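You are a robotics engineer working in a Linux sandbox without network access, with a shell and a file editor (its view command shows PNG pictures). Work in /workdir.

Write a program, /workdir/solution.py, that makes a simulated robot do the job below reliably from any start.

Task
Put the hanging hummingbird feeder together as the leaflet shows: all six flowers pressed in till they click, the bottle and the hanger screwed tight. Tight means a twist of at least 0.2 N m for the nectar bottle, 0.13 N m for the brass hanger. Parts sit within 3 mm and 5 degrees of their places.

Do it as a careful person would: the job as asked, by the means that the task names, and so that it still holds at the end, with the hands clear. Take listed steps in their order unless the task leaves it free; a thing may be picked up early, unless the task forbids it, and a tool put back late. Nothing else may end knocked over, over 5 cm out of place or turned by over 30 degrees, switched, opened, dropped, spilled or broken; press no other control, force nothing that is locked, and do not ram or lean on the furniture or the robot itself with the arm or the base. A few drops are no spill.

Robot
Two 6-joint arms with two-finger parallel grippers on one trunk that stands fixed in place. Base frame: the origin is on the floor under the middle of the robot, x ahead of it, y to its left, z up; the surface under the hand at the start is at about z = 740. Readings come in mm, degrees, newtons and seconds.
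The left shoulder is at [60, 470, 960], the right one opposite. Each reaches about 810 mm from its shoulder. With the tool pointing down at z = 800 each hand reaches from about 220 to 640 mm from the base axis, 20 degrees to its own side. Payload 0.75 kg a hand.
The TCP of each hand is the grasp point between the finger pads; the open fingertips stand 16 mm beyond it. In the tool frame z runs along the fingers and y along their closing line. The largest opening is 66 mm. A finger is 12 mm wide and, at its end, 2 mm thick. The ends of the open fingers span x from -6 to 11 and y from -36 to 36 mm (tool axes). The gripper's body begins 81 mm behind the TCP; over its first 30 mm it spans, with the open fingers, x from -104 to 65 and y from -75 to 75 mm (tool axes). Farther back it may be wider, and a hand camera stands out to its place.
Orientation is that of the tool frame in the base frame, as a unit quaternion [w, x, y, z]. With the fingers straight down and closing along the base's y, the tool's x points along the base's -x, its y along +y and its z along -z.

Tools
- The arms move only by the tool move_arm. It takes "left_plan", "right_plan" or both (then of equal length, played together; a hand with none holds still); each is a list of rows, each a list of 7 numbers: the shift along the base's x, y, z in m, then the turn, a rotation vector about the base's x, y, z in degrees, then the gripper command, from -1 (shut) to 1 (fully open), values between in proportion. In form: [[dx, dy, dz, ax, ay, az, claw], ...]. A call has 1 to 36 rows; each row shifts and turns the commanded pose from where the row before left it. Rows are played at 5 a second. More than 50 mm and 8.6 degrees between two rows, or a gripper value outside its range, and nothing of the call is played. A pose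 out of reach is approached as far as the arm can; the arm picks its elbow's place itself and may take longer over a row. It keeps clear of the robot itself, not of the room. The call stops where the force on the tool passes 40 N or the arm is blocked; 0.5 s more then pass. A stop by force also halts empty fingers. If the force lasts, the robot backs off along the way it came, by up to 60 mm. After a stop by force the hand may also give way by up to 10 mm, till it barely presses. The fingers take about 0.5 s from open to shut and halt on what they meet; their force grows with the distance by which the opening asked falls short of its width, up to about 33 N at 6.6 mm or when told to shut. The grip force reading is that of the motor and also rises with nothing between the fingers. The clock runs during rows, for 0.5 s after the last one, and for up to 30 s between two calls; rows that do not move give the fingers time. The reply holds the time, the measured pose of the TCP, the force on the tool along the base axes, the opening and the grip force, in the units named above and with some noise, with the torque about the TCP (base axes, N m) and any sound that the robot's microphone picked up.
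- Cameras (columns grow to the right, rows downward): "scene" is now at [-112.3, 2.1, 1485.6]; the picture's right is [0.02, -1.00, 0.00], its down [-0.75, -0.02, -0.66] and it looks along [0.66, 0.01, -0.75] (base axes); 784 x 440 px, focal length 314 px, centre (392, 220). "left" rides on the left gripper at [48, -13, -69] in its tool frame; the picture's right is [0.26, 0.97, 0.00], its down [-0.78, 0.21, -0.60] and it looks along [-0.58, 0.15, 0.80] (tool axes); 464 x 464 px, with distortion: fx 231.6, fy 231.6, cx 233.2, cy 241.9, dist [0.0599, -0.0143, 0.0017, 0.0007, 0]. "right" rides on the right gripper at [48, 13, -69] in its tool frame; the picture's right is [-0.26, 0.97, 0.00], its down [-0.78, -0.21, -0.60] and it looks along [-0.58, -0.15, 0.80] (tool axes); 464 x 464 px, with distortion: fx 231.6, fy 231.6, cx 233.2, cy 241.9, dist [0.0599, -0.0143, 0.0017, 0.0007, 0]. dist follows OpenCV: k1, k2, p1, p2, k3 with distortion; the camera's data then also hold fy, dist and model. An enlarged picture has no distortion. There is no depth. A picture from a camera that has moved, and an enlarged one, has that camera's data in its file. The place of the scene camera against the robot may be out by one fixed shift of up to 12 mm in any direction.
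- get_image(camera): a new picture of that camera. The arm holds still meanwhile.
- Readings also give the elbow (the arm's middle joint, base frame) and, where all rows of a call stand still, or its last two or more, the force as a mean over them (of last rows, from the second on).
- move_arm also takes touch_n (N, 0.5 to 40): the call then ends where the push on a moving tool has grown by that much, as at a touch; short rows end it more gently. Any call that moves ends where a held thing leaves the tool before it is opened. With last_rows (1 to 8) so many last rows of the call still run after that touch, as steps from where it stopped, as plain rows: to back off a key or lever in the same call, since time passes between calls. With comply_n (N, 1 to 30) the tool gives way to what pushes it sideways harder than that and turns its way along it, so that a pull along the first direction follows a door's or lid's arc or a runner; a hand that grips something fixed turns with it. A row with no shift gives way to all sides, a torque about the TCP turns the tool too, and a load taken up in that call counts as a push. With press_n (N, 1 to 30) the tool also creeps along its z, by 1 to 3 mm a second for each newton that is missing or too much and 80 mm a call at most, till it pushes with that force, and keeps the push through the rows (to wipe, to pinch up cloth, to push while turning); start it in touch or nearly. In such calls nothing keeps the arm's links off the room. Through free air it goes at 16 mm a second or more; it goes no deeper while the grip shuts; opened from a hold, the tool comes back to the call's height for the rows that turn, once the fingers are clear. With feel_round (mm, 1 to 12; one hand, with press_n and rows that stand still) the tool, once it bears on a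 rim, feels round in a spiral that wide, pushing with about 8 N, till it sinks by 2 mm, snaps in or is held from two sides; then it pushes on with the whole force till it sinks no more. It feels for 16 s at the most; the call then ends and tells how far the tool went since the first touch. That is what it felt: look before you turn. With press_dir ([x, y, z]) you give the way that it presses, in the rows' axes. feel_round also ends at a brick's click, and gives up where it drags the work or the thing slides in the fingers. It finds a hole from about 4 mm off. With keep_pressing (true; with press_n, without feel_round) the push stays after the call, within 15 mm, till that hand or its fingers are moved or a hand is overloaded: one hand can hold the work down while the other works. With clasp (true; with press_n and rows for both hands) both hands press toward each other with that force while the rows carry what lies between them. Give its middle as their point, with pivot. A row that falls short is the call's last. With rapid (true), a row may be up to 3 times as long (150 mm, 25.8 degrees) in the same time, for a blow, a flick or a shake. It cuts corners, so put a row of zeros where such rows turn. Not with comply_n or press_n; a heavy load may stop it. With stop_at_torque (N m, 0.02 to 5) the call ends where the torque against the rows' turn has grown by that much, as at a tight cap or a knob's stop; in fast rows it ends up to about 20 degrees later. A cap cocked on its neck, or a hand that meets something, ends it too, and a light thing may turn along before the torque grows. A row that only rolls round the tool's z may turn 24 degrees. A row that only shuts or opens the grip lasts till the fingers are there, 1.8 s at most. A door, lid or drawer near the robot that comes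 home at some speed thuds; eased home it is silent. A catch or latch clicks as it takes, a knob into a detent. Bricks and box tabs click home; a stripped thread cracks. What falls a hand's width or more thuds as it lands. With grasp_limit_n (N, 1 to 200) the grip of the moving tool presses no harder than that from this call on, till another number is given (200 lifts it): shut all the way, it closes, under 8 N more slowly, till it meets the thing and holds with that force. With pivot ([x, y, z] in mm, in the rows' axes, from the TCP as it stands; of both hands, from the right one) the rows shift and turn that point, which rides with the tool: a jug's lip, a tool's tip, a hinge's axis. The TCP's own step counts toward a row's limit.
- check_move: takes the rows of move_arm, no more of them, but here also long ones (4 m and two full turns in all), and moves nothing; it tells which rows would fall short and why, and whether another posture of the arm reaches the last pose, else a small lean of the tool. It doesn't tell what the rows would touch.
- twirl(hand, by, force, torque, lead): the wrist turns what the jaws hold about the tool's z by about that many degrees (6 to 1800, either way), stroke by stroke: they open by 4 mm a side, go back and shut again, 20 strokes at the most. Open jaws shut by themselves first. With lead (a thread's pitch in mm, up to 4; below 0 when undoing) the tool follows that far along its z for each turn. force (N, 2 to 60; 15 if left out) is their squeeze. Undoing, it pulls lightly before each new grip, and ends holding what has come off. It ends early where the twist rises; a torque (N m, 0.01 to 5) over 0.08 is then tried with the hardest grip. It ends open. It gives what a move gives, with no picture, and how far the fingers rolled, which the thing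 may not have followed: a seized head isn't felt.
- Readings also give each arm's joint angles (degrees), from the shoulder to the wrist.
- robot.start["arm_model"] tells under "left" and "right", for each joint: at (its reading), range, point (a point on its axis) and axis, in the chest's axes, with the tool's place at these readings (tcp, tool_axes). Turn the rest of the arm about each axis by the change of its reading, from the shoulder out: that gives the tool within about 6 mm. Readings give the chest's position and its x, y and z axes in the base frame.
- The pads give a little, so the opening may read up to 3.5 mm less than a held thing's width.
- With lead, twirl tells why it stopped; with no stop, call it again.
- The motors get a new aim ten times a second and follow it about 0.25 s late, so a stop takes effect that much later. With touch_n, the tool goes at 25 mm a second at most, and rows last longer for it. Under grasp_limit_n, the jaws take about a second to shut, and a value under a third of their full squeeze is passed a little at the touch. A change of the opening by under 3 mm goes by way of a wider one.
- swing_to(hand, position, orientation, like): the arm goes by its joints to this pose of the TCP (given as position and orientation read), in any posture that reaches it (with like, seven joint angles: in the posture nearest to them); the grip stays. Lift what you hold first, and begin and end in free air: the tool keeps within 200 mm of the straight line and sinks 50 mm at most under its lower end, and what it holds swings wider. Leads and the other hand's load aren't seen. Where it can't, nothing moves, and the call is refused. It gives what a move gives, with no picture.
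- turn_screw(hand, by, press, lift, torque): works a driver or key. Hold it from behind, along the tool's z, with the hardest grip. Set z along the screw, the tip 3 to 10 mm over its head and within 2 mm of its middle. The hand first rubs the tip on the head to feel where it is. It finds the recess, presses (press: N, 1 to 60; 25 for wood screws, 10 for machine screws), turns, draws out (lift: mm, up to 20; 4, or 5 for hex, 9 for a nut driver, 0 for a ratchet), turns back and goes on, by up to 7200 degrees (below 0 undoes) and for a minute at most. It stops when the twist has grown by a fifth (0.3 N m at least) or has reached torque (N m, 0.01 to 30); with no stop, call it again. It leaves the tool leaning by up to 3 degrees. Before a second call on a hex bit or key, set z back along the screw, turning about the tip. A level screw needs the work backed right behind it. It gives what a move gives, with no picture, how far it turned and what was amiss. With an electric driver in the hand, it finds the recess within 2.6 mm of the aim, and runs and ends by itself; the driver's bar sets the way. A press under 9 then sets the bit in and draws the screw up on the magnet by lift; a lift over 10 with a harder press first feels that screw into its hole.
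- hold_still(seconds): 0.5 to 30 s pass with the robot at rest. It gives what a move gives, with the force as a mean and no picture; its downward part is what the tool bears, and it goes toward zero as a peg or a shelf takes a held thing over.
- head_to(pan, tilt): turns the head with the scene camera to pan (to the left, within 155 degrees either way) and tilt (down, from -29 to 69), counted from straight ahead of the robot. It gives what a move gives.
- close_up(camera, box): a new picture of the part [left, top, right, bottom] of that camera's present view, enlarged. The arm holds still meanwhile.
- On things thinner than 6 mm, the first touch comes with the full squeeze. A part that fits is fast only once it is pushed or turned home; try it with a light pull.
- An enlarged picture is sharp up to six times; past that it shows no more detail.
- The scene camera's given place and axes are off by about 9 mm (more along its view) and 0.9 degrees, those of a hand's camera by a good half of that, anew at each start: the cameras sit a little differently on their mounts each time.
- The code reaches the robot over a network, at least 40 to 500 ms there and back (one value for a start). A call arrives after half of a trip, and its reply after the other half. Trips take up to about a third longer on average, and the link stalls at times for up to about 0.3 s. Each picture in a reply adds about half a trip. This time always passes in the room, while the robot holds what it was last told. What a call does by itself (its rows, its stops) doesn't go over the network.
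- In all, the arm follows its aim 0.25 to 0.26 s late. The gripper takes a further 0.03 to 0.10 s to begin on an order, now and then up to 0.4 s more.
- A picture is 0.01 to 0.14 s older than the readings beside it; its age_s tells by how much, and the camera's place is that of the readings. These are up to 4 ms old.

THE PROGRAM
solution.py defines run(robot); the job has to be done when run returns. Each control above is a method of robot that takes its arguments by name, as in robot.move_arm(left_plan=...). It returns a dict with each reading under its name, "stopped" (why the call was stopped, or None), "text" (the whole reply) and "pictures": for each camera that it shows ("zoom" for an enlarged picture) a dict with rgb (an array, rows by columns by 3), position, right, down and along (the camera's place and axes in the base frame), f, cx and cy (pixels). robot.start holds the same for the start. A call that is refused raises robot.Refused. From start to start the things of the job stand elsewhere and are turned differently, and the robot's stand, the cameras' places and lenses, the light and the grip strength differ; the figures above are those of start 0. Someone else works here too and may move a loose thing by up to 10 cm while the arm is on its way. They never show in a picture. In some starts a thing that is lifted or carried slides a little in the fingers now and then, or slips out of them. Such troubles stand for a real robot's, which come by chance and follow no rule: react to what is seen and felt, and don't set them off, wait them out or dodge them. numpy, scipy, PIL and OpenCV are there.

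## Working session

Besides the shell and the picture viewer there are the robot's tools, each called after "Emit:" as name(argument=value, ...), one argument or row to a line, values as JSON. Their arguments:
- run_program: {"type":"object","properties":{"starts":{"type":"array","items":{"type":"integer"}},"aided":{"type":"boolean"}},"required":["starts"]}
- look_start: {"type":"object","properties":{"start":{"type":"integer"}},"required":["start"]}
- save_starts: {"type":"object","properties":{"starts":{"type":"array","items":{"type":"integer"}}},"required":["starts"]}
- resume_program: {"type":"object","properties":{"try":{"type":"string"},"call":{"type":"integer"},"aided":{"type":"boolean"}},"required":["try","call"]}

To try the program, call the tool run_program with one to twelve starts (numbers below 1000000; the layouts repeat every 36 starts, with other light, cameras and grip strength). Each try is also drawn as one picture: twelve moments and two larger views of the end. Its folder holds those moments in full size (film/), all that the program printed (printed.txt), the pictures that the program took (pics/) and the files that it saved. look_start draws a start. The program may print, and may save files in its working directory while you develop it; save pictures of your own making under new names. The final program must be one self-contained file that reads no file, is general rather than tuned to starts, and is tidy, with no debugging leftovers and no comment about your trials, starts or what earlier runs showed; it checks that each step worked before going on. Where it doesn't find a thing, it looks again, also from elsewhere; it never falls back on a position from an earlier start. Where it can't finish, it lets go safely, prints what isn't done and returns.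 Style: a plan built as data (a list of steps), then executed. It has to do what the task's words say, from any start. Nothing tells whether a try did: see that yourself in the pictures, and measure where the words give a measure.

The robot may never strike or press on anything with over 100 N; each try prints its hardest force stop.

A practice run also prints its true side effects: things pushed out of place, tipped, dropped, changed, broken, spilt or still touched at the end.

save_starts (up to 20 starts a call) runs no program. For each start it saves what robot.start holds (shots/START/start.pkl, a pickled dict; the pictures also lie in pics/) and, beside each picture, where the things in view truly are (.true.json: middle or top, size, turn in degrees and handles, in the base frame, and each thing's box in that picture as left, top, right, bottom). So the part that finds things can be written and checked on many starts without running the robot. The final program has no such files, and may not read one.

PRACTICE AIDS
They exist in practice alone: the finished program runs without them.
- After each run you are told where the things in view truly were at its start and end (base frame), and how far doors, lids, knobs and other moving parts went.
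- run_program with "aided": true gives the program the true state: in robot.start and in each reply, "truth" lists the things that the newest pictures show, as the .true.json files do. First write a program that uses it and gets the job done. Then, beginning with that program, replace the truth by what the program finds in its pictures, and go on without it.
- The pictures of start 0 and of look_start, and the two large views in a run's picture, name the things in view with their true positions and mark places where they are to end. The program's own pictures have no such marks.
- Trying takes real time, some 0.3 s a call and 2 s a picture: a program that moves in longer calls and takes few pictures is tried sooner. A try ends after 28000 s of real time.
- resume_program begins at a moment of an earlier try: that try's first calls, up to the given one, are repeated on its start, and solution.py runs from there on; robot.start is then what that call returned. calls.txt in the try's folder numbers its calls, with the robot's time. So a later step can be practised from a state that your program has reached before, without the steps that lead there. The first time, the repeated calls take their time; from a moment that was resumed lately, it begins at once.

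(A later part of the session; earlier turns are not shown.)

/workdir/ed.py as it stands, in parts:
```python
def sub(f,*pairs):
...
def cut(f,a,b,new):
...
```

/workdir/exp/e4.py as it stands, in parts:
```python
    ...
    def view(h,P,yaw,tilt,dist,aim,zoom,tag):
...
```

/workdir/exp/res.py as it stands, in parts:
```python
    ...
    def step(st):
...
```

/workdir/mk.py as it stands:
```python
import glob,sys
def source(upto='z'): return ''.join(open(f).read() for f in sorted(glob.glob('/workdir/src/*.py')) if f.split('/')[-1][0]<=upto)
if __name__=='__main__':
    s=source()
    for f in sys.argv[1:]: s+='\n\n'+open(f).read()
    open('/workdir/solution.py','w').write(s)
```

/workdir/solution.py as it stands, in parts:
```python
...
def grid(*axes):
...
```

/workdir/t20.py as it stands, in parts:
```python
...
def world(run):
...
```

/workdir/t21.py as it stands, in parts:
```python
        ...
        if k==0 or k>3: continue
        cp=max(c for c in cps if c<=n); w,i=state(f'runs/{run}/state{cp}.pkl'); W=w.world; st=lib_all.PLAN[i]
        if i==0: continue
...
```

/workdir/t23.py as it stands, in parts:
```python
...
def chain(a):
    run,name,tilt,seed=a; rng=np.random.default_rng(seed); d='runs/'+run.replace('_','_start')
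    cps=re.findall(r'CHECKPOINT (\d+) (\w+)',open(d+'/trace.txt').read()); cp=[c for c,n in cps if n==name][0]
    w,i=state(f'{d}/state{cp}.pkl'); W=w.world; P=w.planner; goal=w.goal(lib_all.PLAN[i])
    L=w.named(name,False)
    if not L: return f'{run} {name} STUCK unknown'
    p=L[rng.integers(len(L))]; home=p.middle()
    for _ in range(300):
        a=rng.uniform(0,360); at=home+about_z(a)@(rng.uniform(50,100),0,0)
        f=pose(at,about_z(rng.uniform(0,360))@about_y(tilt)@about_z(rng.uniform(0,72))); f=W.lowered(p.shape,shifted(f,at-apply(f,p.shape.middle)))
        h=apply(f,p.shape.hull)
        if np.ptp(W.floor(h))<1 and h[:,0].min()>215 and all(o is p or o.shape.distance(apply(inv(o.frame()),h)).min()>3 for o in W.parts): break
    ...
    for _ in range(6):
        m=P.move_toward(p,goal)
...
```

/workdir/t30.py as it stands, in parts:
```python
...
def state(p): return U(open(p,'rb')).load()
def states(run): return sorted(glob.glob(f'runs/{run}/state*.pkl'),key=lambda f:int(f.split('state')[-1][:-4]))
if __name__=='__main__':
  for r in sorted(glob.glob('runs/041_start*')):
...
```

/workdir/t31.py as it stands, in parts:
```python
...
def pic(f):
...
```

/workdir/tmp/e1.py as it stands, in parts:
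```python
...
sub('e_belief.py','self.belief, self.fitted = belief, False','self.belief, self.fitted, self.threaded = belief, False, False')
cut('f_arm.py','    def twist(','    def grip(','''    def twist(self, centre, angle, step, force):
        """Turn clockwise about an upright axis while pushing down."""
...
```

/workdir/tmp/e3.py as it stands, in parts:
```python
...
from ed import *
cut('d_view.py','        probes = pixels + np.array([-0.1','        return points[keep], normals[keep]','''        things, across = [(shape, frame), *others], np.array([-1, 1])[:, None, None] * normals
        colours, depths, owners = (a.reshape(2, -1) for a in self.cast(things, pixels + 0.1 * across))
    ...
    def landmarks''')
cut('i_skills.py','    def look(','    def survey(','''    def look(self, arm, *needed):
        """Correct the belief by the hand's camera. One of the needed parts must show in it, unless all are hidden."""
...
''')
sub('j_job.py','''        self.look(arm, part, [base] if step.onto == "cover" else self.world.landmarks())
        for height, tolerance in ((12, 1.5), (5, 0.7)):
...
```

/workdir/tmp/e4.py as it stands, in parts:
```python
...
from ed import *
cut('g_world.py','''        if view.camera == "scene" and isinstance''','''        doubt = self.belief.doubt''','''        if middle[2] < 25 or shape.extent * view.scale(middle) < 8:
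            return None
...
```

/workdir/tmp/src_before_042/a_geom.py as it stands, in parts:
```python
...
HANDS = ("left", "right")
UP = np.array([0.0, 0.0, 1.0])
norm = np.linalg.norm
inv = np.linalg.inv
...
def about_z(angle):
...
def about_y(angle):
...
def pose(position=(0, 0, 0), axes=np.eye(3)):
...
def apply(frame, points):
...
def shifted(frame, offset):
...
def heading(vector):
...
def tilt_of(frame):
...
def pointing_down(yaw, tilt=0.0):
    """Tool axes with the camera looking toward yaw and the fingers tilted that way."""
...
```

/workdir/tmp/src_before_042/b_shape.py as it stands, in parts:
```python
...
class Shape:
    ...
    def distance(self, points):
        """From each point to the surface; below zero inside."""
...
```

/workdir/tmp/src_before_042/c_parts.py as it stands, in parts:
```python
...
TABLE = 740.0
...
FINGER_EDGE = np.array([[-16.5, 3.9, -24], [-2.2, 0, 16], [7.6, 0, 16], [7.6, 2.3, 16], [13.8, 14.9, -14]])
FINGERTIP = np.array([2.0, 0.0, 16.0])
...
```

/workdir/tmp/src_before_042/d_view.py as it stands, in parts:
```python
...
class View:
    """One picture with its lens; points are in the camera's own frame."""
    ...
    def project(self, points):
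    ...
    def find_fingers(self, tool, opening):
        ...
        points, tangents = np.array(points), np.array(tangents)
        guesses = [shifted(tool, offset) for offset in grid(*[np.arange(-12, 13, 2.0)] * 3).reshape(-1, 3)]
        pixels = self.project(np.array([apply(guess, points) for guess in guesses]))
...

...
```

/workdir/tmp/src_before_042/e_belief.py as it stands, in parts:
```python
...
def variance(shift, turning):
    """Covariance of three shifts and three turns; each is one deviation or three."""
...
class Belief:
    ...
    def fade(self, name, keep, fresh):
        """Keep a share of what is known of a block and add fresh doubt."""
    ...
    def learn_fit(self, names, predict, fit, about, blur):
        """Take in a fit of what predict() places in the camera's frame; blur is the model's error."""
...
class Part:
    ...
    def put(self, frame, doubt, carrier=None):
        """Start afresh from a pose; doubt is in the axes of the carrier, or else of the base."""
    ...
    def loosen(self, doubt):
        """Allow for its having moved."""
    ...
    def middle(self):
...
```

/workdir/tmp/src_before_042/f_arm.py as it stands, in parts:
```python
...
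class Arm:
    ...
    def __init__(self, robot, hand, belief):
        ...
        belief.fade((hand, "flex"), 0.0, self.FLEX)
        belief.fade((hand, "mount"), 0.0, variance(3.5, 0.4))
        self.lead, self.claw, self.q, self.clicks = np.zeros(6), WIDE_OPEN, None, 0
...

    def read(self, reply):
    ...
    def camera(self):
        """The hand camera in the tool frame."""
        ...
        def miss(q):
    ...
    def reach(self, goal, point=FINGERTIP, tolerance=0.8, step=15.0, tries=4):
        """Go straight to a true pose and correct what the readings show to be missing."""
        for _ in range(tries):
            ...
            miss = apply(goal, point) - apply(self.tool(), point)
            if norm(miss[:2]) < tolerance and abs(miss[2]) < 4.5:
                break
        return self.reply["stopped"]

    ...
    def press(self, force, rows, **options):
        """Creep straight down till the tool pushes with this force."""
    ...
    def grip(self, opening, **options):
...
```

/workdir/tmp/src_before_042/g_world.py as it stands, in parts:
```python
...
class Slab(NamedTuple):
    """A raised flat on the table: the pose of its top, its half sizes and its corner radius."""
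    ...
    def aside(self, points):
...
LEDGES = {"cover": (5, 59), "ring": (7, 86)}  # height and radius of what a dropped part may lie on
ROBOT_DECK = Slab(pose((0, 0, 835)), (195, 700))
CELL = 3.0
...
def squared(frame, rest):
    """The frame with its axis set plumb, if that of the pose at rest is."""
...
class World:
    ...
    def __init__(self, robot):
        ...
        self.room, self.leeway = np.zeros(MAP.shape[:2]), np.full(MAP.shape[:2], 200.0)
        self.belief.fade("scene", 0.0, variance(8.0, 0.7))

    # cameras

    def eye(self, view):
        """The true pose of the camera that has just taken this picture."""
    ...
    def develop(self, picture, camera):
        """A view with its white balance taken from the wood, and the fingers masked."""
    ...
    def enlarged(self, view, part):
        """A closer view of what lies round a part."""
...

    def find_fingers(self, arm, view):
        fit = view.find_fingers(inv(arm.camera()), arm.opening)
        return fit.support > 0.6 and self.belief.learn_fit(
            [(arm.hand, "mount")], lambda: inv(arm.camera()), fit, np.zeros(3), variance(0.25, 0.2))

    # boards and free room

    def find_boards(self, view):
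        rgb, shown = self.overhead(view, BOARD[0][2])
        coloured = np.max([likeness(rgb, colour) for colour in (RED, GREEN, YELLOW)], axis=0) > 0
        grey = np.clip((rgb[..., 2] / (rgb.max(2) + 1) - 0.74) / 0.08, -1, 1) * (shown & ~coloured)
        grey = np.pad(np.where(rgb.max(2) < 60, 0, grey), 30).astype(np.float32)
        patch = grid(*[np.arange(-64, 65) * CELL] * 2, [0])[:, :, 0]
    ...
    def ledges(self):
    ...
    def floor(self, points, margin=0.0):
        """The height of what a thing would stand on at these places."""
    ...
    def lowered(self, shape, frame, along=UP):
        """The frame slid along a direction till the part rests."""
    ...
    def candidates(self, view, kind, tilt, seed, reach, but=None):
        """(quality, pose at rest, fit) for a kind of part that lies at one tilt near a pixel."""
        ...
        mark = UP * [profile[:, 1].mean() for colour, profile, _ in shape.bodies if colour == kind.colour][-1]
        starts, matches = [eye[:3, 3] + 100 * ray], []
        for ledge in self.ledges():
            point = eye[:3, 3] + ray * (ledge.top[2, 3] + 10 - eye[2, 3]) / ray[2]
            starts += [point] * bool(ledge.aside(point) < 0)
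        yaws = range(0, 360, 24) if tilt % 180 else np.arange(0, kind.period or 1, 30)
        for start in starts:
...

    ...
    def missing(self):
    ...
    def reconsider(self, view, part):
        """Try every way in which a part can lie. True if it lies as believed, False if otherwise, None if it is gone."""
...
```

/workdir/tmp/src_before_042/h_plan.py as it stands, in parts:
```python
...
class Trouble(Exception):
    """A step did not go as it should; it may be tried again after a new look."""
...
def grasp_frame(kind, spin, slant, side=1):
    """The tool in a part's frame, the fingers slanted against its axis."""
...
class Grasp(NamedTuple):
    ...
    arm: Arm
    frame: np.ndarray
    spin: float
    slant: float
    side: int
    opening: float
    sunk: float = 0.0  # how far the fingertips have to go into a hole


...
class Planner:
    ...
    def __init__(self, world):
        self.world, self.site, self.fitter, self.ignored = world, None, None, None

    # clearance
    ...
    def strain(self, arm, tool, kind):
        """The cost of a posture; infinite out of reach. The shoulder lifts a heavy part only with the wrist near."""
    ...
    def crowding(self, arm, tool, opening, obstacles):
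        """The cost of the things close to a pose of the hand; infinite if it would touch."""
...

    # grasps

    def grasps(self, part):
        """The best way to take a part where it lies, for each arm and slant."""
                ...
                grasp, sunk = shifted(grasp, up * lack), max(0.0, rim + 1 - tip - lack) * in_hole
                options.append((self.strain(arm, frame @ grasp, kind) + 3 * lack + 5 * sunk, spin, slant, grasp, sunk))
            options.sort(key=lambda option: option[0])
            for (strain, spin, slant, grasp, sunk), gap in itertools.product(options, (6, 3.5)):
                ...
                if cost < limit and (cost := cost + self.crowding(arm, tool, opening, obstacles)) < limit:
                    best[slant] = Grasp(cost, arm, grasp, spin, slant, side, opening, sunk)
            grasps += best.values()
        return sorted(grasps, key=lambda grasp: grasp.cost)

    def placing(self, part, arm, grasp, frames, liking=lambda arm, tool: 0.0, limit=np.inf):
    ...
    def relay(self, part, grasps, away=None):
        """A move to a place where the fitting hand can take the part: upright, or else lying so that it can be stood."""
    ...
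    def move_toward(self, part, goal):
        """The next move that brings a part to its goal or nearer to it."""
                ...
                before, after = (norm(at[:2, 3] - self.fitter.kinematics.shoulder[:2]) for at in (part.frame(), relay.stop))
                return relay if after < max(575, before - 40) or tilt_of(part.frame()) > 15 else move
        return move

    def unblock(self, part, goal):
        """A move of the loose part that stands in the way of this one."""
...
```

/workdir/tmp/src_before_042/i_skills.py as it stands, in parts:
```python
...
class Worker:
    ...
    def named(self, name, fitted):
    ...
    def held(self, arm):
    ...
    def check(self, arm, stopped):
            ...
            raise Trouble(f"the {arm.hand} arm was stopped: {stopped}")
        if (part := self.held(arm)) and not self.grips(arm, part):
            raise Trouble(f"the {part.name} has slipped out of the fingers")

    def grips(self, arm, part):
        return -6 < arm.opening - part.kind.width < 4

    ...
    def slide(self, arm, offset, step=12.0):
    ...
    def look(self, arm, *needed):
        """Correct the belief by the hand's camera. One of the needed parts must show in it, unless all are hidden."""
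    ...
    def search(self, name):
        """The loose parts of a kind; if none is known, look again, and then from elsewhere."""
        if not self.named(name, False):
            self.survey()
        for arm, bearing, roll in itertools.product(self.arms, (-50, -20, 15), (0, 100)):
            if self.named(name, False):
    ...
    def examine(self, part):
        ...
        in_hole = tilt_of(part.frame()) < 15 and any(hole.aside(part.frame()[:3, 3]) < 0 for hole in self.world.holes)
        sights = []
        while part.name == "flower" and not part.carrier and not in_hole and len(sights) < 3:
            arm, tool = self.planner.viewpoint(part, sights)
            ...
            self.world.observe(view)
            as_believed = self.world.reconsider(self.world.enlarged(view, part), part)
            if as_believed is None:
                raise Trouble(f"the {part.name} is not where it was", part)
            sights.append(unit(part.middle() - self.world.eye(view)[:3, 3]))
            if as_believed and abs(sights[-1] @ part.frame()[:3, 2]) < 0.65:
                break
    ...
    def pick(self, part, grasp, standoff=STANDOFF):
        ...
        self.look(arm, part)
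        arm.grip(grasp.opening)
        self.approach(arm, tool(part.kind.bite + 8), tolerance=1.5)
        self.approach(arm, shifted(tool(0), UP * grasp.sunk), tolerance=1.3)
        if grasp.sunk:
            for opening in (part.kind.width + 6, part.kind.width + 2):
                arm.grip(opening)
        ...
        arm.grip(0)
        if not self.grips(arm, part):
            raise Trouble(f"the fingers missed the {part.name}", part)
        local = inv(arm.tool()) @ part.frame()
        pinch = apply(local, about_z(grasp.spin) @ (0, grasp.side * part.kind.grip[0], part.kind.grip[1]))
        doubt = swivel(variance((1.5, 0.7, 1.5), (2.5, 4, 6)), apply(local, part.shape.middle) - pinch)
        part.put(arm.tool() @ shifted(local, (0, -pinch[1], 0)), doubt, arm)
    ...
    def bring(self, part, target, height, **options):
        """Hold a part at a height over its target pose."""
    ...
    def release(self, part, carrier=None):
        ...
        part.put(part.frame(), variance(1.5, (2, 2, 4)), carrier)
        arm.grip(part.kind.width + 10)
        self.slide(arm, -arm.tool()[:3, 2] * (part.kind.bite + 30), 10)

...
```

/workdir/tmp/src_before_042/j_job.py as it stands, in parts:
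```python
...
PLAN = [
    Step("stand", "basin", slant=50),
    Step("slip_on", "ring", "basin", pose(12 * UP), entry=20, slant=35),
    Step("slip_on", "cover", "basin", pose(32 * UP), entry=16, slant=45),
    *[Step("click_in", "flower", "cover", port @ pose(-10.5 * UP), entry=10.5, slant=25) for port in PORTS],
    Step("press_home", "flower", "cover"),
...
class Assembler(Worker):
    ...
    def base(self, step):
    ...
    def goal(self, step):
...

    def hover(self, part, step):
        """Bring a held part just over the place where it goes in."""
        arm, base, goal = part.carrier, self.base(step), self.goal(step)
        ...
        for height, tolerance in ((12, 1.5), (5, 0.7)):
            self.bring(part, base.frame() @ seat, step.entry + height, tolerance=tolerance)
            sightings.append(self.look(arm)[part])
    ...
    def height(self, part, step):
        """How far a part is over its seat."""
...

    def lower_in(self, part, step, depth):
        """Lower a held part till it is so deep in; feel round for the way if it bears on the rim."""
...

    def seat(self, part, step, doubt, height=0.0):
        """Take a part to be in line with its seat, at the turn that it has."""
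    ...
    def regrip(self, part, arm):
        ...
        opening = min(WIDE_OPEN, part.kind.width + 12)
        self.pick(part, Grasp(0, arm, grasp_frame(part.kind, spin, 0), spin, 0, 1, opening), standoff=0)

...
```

```bash
cd /workdir && cat > tmp/e.py <<'EOF'
from ed import *
cut('g_world.py','    def find_fingers(self, arm, view):','    # boards and free room','''    def find_fingers(self, arm, view):
        """Place a camera on its hand by the fingertips. A fit counts only if the earlier ones do not outvote it."""
        fit, places, mount = view.find_fingers(inv(arm.camera()), arm.opening), self.fingers[arm.hand], (arm.hand, "mount")
        if fit.support > 0.6:
            places.append(fit.frame[:3, 3])
            alike = norm(np.array(places)[:, None] - places, axis=2) < 2.5
            if alike[-1].sum() > alike[~alike[-1]].sum(1).max(initial=0):
                if norm(places[-1] - inv(arm.camera())[:3, 3]) > 3:
                    self.belief.fade(mount, 1.0, variance(4.0, 0.2))
                self.belief.learn_fit([mount], lambda: inv(arm.camera()), fit, np.zeros(3), variance(0.25, 0.2))

''')
sub('g_world.py','''        self.belief.fade("scene", 0.0, variance(8.0, 0.7))
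''','''        self.belief.fade("scene", 0.0, variance(8.0, 0.7))
        self.fingers = {hand: [] for hand in HANDS}
        for hand, arm in self.arms.items():
            self.find_fingers(arm, View(robot.start["pictures"][hand], hand))
''',
'''        starts, matches = [eye[:3, 3] + 100 * ray], []
        for ledge in self.ledges():
            point = eye[:3, 3] + ray * (ledge.top[2, 3] + 10 - eye[2, 3]) / ray[2]
            starts += [point] * bool(ledge.aside(point) < 0)
''','''        starts, matches = [], []
        for ledge in [TABLE_TOP, *self.ledges()]:
            point = eye[:3, 3] + ray * (ledge.top[2, 3] + 10 - eye[2, 3]) / ray[2]
            starts += [point] * bool(ledge.aside(point) < 0)
''',
'''ROBOT_DECK =''','''TABLE_TOP = Slab(pose((0, 0, TABLE)), (3000, 3000))
ROBOT_DECK =''')

sub('f_arm.py','''        """Go straight to a true pose and correct what the readings show to be missing."""''',
'''        """Go straight to a true pose and correct what the readings show to be missing, unless the tool is borne up."""''',
'''            if norm(miss[:2]) < tolerance and abs(miss[2]) < 4.5:
''','''            if (norm(miss[:2]) < tolerance and abs(miss[2]) < 4.5) or (miss[2] < -2 and self.force[2] > 12):
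''')

sub('h_plan.py','''    frame: np.ndarray
    spin: float
    slant: float
    side: int
    opening: float
    sunk: float = 0.0  # how far the fingertips have to go into a hole
''','''    frame: np.ndarray  # the tool in the part's frame
    spin: float
    slant: float
    pinch: np.ndarray  # the point of the part that comes between the fingers
    width: float
    opening: float
    sunk: float = 0.0  # how far the fingertips have to go into a hole
''',
'''        self.world, self.site, self.fitter, self.ignored = world, None, None, None
''','''        self.world, self.site, self.fitter, self.ignored, self.failed = world, None, None, None, []
''',
'''    # grasps

''','''    def grudge(self, tool):
        """The cost of a pose like those in which the hand has just failed to take a part."""
        return 25 * sum(norm((tool - old)[:3, 3]) < 15 and abs(tool[:3, 1] @ old[:3, 1]) > 0.85 for old in self.failed)

    # grasps

''',
'''                options.append((self.strain(arm, frame @ grasp, kind) + 3 * lack + 5 * sunk, spin, slant, grasp, sunk))
''','''                strain = self.strain(arm, frame @ grasp, kind) + self.grudge(frame @ grasp)
                options.append((strain + 3 * lack + 5 * sunk, spin, slant, grasp, sunk))
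''',
'''                    best[slant] = Grasp(cost, arm, grasp, spin, slant, side, opening, sunk)
            grasps += best.values()
        return sorted(grasps, key=lambda grasp: grasp.cost)
''','''                    pinch = about_z(spin) @ (0, side * kind.grip[0], kind.grip[1])
                    best[slant] = Grasp(cost, arm, grasp, spin, slant, pinch, kind.width, opening, sunk)
            grasps += best.values()
        return sorted(grasps, key=lambda grasp: grasp.cost)

    def grasps_by_ends(self, part):
        """Ways to take a short lying part by its two ends, which serve only to bring it nearer."""
        frame, obstacles, grasps = part.frame(), self.obstacles(), []
        hull, tilt, along = apply(frame, part.shape.hull), tilt_of(frame), about_z(heading(frame[:3, 2]))[:, 0]
        ends = (hull - part.middle()) @ along
        width, pinch = np.ptp(ends), part.middle() + along * (ends.max() + ends.min()) / 2
        yaws = (70, 90, 110, -70, -90, -110) if 30 < tilt < 150 and width < 45 else ()
        for arm, slant, yaw in itertools.product(self.world.arms.values(), (24, 34, 44, 49), yaws):
            tool = pose(pinch, pointing_down(heading(along) + yaw, slant)) @ pose(7 * UP - FINGERTIP)
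            tip = apply(tool, FINGER_EDGE[:3] * (1, 0, 1))[:, 2].min()
            tool = shifted(tool, UP * max(0.0, hull[:, 2].min() + 2.5 - tip))
            cost = self.strain(arm, tool, part.kind) + self.grudge(tool) + abs(abs(yaw) - 90)
            if cost < np.inf and (cost := cost + self.crowding(arm, tool, width + 16, obstacles)) < np.inf:
                grasps.append(Grasp(cost, arm, inv(frame) @ tool, heading(-frame[2, :3]), tilt + slant,
                                    apply(inv(frame), pinch), width, width + 16))
        return sorted(grasps, key=lambda grasp: grasp.cost)
''',
'''                return relay if after < max(575, before - 40) or tilt_of(part.frame()) > 15 else move
        return move
''','''                return relay if after < max(575, before - 40) or tilt_of(part.frame()) > 15 else move
        return move if move.part else self.relay(part, self.grasps_by_ends(part))
''')

sub('i_skills.py','''        if (part := self.held(arm)) and not self.grips(arm, part):''','''        if (part := self.held(arm)) and not self.grips(arm):''',
'''    def grips(self, arm, part):
        return -6 < arm.opening - part.kind.width < 4''','''    def grips(self, arm):
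        return -6 < arm.opening - self.grasp.width < 4''',
'''        if not self.named(name, False):
            raise Trouble(f"no loose''','''        if not self.named(name, False):
            self.world.refuted.clear()
            raise Trouble(f"no loose''',
'''        sights = []
''','''        sights, verdicts = [], []
''',
'''            as_believed = self.world.reconsider(self.world.enlarged(view, part), part)
            if as_believed is None:
''','''            verdicts.append(self.world.reconsider(self.world.enlarged(view, part), part))
            if verdicts == [None, None]:
''',
'''            if as_believed and abs(''','''            if verdicts[-1] and abs(''',
'''        arm.grip(grasp.opening)
''','''        self.planner.failed.append(tool(0))
        arm.grip(grasp.opening)
''',
'''            for opening in (part.kind.width + 6, part.kind.width + 2):''','''            for opening in (grasp.width + 6, grasp.width + 2):''',
'''        if not self.grips(arm, part):
            raise Trouble(f"the fingers missed the {part.name}", part)
''','''        if not self.grips(arm):
            raise Trouble(f"the fingers missed the {part.name}", part)
        self.planner.failed.clear()
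''',
'''        pinch = apply(local, about_z(grasp.spin) @ (0, grasp.side * part.kind.grip[0], part.kind.grip[1]))
''','''        pinch = apply(local, grasp.pinch)
''',
'''        arm.grip(part.kind.width + 10)
''','''        arm.grip(self.grasp.width + 10)
''')

sub('j_job.py','''    def hover(self, part, step):
        """Bring a held part just over the place where it goes in."""''','''    def hover(self, part, step, drift=np.zeros(3)):
        """Bring a held part just over the place where it goes in, allowing for a drift on the way down."""''',
'''            self.bring(part, base.frame() @ seat, step.entry + height, tolerance=tolerance)''',
'''            self.bring(part, shifted(base.frame() @ seat, -drift), step.entry + height, tolerance=tolerance)''',
'''        self.pick(part, Grasp(0, arm, grasp_frame(part.kind, spin, 0), spin, 0, 1, opening), standoff=0)''',
'''        self.pick(part, self.grasp._replace(frame=grasp_frame(part.kind, spin, 0), opening=opening, sunk=0), standoff=0)''')
cut('j_job.py','    def lower_in(self','    def seat(self','''    def aside(self, part, step):
        """How far a part is off the middle of its seat."""
        return (part.frame() - self.base(step).frame() @ step.seat)[:3, 3] * (1, 1, 0)

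    def lower_in(self, part, step, depth):
        """Lower a held part till it is so deep in. If it bears on the rim, feel round for the way.

        A screw that came down well off the middle would tip in the fingers at that; it is aimed anew instead.
        """
        arm, drift = part.carrier, np.zeros(3)
        for left in range(4, -1, -1):
            self.hover(part, step, drift)
            arm.press(3, min(36, int(12 + step.entry / 1.5)))
            on_rim = self.height(part, step) > step.entry - max(depth, 4)
            if on_rim and step.thread and left and norm(self.aside(part, step)) > 2.5:
                drift = 0.5 * (drift + self.aside(part, step))
            else:
                if on_rim:
                    arm.press(5, 36, feel_round=3)
                part.loosen(variance(1.0, 2.0))
                seen = self.look(arm)[part]
                askew = step.thread and (seen is False or norm(self.aside(part, step)) > 4)
                if not askew and -7 < self.height(part, step) < step.entry - depth:
                    return
            self.slide(arm, 15 * UP)
        raise Trouble(f"the {part.name} does not go onto the {step.onto}")

''')
EOF
python3 tmp/e.py && python3 -c "import dv" && awk 'length>125{print FILENAME": "FNR}' src/*.py; grep -n "side\b" src/i_skills.py src/j_job.py; grep -n "\.side" src/*.py exp/*.py
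for r in runs/036_start* runs/041_start* runs/02[689]_start*; do awk '/^lower_in (hanger|bottle)/{f=1} /^stroke/{if(f)printf "%s ", last; f=0} f&&/look#/{match($0,/[A-Za-z]+\*/); last=RSTART?substr($0,RSTART,RLENGTH):"none"}' $r/trace.txt; done | tr ' ' '\n' | sort | uniq -c
```

```text
src/i_skills.py:118:        """Look at a flower from the side till it is plain how it lies, which a view from above leaves open."""
src/i_skills.py:119:        in_hole = tilt_of(part.frame()) < 15 and any(hole.aside(part.frame()[:3, 3]) < 0 for hole in self.world.holes)
src/j_job.py:98:    def aside(self, part, step):
src/j_job.py:112:            if on_rim and step.thread and left and norm(self.aside(part, step)) > 2.5:
src/j_job.py:113:                drift = 0.5 * (drift + self.aside(part, step))
src/j_job.py:119:                askew = step.thread and (seen is False or norm(self.aside(part, step)) > 4)
     28 BOT*
     24 HAN*
      2 han*
```

```bash
cd /workdir && cat > t33.py <<'EOF'
from t31 import *
def test(run,cp,n,at,tilt):
    w,i=state(f'runs/{run}/state{cp}.pkl'); W=w.world; p=w.named('flower',False)[0]
    f=glob.glob(f'runs/{run}/pics/*_zoom.png'); f=min(f,key=lambda f:abs(int(os.path.basename(f).split('_')[0])-n))
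    hand=test.hand; W.arms[hand].opening=66; v=W.develop(pic(f),hand)
    fr=pose(at,about_y(tilt)); p.put(W.lowered(p.shape,shifted(fr,at-apply(fr,p.shape.middle))),variance(3,3))
    seed=v.project(apply(inv(W.eye(v)),p.middle()))
    print(f,seed,[f'{t}:{q:.2f}/{fit.support:.2f}' for t in p.kind.rests for q,r,fit in W.candidates(v,p.kind,t,seed,18,p)])
print(open('runs/041_start44/calls.txt').read().split('\n')[289:293])
EOF
python3 t33.py; ls runs/041_start44/pics | grep zoom.png | tr '\n' ' '; echo; ls runs/041_start52/pics | grep zoom.png | tr '\n' ' '; ls runs/041_start52/state*
```

```text
['290 730.7 s get_image', '291 732.4 s close_up', '292 738.6 s move_arm', '293 740.5 s move_arm']
006_zoom.png 007_zoom.png 008_zoom.png 009_zoom.png 010_zoom.png 011_zoom.png 101_zoom.png 132_zoom.png 176_zoom.png 202_zoom.png 265_zoom.png 288_zoom.png 302_zoom.png 303_zoom.png 304_zoom.png 305_zoom.png 306_zoom.png 307_zoom.png 312_zoom.png 321_zoom.png 322_zoom.png 323_zoom.png 324_zoom.png 325_zoom.png 326_zoom.png 330_zoom.png 340_zoom.png 341_zoom.png 342_zoom.png 343_zoom.png 344_zoom.png 345_zoom.png 348_zoom.png 351_zoom.png 361_zoom.png 362_zoom.png 363_zoom.png 364_zoom.png 365_zoom.png 366_zoom.png 369_zoom.png 372_zoom.png 382_zoom.png 383_zoom.png 384_zoom.png 385_zoom.png 386_zoom.png 387_zoom.png 390_zoom.png 393_zoom.png 403_zoom.png 404_zoom.png 405_zoom.png 406_zoom.png 407_zoom.png 408_zoom.png 411_zoom.png 414_zoom.png 424_zoom.png 425_zoom.png 426_zoom.png 427_zoom.png 428_zoom.png 429_zoom.png 432_zoom.png 435_zoom.png 
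006_zoom.png 007_zoom.png 008_zoom.png 009_zoom.png 010_zoom.png 011_zoom.png 117_zoom.png 145_zoom.png 177_zoom.png 211_zoom.png 233_zoom.png 267_zoom.png 296_zoom.png 354_zoom.png 375_zoom.png 376_zoom.png 377_zoom.png 378_zoom.png 379_zoom.png 380_zoom.png 383_zoom.png 391_zoom.png 392_zoom.png 393_zoom.png 394_zoom.png 395_zoom.png 396_zoom.png 399_zoom.png 407_zoom.png 408_zoom.png 409_zoom.png 410_zoom.png 411_zoom.png 412_zoom.png 415_zoom.png 419_zoom.png 428_zoom.png 429_zoom.png 430_zoom.png 431_zoom.png 432_zoom.png 433_zoom.png 436_zoom.png 440_zoom.png 449_zoom.png 450_zoom.png 451_zoom.png 452_zoom.png 453_zoom.png 454_zoom.png 457_zoom.png 461_zoom.png 469_zoom.png 470_zoom.png 471_zoom.png 472_zoom.png 473_zoom.png 474_zoom.png 477_zoom.png 481_zoom.png 489_zoom.png 490_zoom.png 491_zoom.png 492_zoom.png 493_zoom.png 494_zoom.png 497_zoom.png 501_zoom.png runs/041_start52/state0.pkl
runs/041_start52/state119.pkl
runs/041_start52/state148.pkl
runs/041_start52/state178.pkl
runs/041_start52/state229.pkl
runs/041_start52/state310.pkl
runs/041_start52/state45.pkl
runs/041_start52/state68.pkl
runs/041_start52/state94.pkl
```

```bash
cd /workdir && cat > t34.py <<'EOF'
from t30 import *
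import re,multiprocessing as mp
def chain(a):
    run,name,tilt,seed=a; rng=np.random.default_rng(seed); d='runs/'+run.replace('_','_start')
    cps=re.findall(r'CHECKPOINT (\d+) (\w+)',open(d+'/trace.txt').read()); cp=[c for c,n in cps if n==name]
    if not cp: return 'skip'
    w,i=state(f'{d}/state{cp[-1 if seed<0 else 0]}.pkl'); W=w.world; P=w.planner; P.failed=[]; goal=w.goal(lib_all.PLAN[i])
    L=w.named(name,False)
    if not L: return 'skip'
    p=L[rng.integers(len(L))]; home=p.middle()
    for _ in range(300):
        a=rng.uniform(0,360); at=home+about_z(a)@(rng.uniform(50,100),0,0)
        f=pose(at,about_z(rng.uniform(0,360))@about_y(tilt)@about_z(rng.uniform(0,72))); f=W.lowered(p.shape,shifted(f,at-apply(f,p.shape.middle)))
        h=apply(f,p.shape.hull)
        if np.ptp(W.floor(h))<1 and h[:,0].min()>255 and all(o is p or o.shape.distance(apply(inv(o.frame()),h)).min()>3 for o in W.parts): break
    p.put(f,variance(1,1)); far=min(norm((p.middle()-a.kinematics.shoulder)[:2]) for a in w.arms)
    o=[f'{run} {name} {tilt} s{seed} {np.round(p.middle()[:2]).astype(int)} far{far:.0f} h{heading(f[:3,2]):.0f}']
    for _ in range(6):
        m=P.move_toward(p,goal)
        if not m.part: m=P.unblock(p,goal)
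        if not m.part: o.append('STUCK'); break
        o.append(f"{'' if m.part is p else m.part.name}{m.grasp.arm.hand[0]}{m.grasp.slant:.0f}{'ENDS' if m.grasp.width!=m.part.kind.width else ''}")
        if m.stop is None: break
        m.part.put(W.lowered(m.part.shape,lib_all.squared(m.stop,m.stop if tilt_of(m.stop)>30 else np.eye(4))),variance(1,1))
    else: o.append('LOOP')
    return ' '.join(o)
runs=['036_37','036_40','036_43','036_44','036_45','036_46','041_38','041_39','041_42','041_49','041_50','041_51','041_53','041_54']
if __name__=='__main__':
    J=[(r,n,t,k*100+j) for k,r in enumerate(runs) for j,(n,t) in enumerate([('flower',47),('flower',90),('flower',180),('flower',90),('flower',47),('hanger',111),('hanger',111),('moat',90),('bottle',90)])]
    with mp.Pool(2) as p: R=[r for r in p.map(chain,J,1) if r!='skip']
    print(len(R),'chains'); print('\n'.join(r for r in R if 'STUCK' in r or 'LOOP' in r or 'ENDS' in r or len(r.split(' h')[-1].split())>4))
EOF
time OMP_NUM_THREADS=1 timeout 560 python3 t34.py
```

```text
118 chains
036_37 hanger 111 s5 [639  30] far728 h-174 STUCK
036_37 hanger 111 s6 [690 108] far727 h-117 STUCK
036_37 bottle 90 s8 [673 -51] far742 h158 STUCK
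036_43 hanger 111 s205 [659 -74] far718 h-64 r160ENDS l72 l0
036_43 bottle 90 s208 [654  -9] far752 h-54 STUCK
041_39 flower 90 s701 [468 -39] far593 h-1 l124ENDS l-36 l0
041_39 flower 180 s702 [443  10] far598 h177 l168 l-126 l-36 l0
041_49 flower 180 s902 [ 352 -306] far335 h-147 r-126 l-90 l-90 l-90 l-90 l-90 LOOP
041_50 flower 47 s1004 [657 -97] far704 h137 hangerr34 r81ENDS l8
041_50 hanger 111 s1005 [716 -37] far786 h103 STUCK
041_53 flower 47 s1200 [689 -73] far743 h66 STUCK
041_53 flower 47 s1204 [668 -41] far744 h156 STUCK
real	6m58.533s
user	13m49.153s
sys	0m0.227s
```

```bash
cd /workdir && cat >> t33.py <<'EOF'
test.hand='left'; test('041_start44',226,330,np.array([298.5,107,751]),90)
test.hand='right'; test('041_start52',310,383,np.array([323.3,-153.6,749]),0)
class Rb: pass
for run in ['041_start55','041_start54','041_start50','036_start48']:
    w,i=state(states(run)[1]); W=w.world; W.fingers={h:[] for h in HANDS}
    for hand,arm in W.arms.items():
        W.belief.fade((hand,'mount'),0.0,variance(3.5,0.4)); arm.opening=65.9; o=[]
        for k,f in enumerate(sorted(glob.glob(f'runs/{run}/pics/*_{hand}.png'))[:4]):
            W.find_fingers(arm,View(pic(f),hand,W.gains[hand] if k else 1.0)); o.append(str(np.round(W.belief[hand,'mount'][:3],1)))
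        print(run,hand,*o)
    # wrong one first
    if run=='041_start55':
        arm=W.arms['left']; W.fingers['left']=[]; W.belief.fade(('left','mount'),0.0,variance(3.5,0.4)); F=sorted(glob.glob(f'runs/{run}/pics/*_left.png'))
        for k in (1,2,3,4): W.find_fingers(arm,View(pic(F[k]),'left',W.gains['left'])); print('   ',W.belief['left','mount'])
EOF
python3 t33.py | tail -n +2; python3 mk.py exp/trace.py exp/full.py; python3 -m py_compile solution.py
```

```text
runs/041_start44/pics/330_zoom.png [232.26 235.57] ['0:0.00/0.19', '47:0.24/0.34', '47:0.46/0.92', '180:0.19/0.31', '90:0.71/0.81', '90:0.71/0.81']
runs/041_start52/pics/383_zoom.png [233.16 232.26] ['0:0.31/0.61', '47:0.11/0.24', '47:0.11/0.23', '180:0.19/0.49', '90:0.13/0.27', '90:0.08/0.18']
041_start55 left [-3.9  5.3 -5. ] [-3.9  5.3 -5. ] [-4.   5.4 -5. ] [-3.9  5.4 -5. ]
041_start55 right [ 3.2  2.5 12.1] [ 3.3  2.5 12. ] [ 3.2  2.5 12. ] [ 3.1  2.5 12. ]
    [ -0.49   9.84 -16.36   0.17  -0.16   0.13]
    [ -0.49   9.84 -16.36   0.17  -0.16   0.13]
    [-3.59  5.5  -5.14  0.2   0.02 -0.52]
    [-3.75  5.48 -5.07  0.2   0.12 -0.64]
041_start54 left [-3.8 -1.6 -5.8] [-3.8 -1.7 -5.9] [-4.  -1.8 -5.8] [-4.1 -1.8 -5.8]
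041_start54 right [5.  5.8 6.4] [5.  5.8 6.4] [5.2 5.8 6.5] [5.2 5.9 6.5]
041_start50 left [ 1.2 -2.9  7.9] [ 1.1 -2.9  7.9] [ 1.1 -3.   7.9] [ 1.1 -3.   7.9]
041_start50 right [-3.7  8.7 -5.4] [-3.7  8.7 -5.4] [-3.6  8.6 -5.4] [-3.6  8.6 -5.4]
036_start48 left [-0.4  1.5  5.3] [-0.4  1.6  5.3] [-0.5  1.6  5.3] [-0.5  1.7  5.3]
036_start48 right [  3.4   3.4 -14.9] [  3.4   3.4 -14.9] [  3.5   3.4 -14.9] [  3.5   3.4 -14.9]
```

```bash
cd /workdir && cat > tmp/e.py <<'EOF'
from ed import *
sub('d_view.py','''        guesses = [shifted(tool, offset) for offset in grid(*[np.arange(-12, 13, 2.0)] * 3).reshape(-1, 3)]''',
'''        steps = np.arange(-12, 13, 2.0)
        guesses = [shifted(tool, offset) for offset in grid(steps, steps, np.arange(-18, 19, 2.0)).reshape(-1, 3)]''')
sub('f_arm.py','''variance(3.5, 0.4))''','''variance((3.5, 3.5, 6.0), 0.4))''')
EOF
python3 tmp/e.py && sed -i 's/f in F:/f in F[:1]+F[2:]:/' t32.py && OMP_NUM_THREADS=1 python3 t32.py | awk '{for(i=1;i<=NF;i++) if($i~/\//){split($i,a,"/"); n++; if(a[2]>1) print $1,$i}} END{print n}'; python3 mk.py exp/trace.py exp/full.py; python3 -m py_compile solution.py; grep -n "^RESUME" solution.py
```

```text
036_37 0.44/7.8
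036_43 0.52/3.9
041_50 0.50/1.2
132
2314:RESUME=None
```

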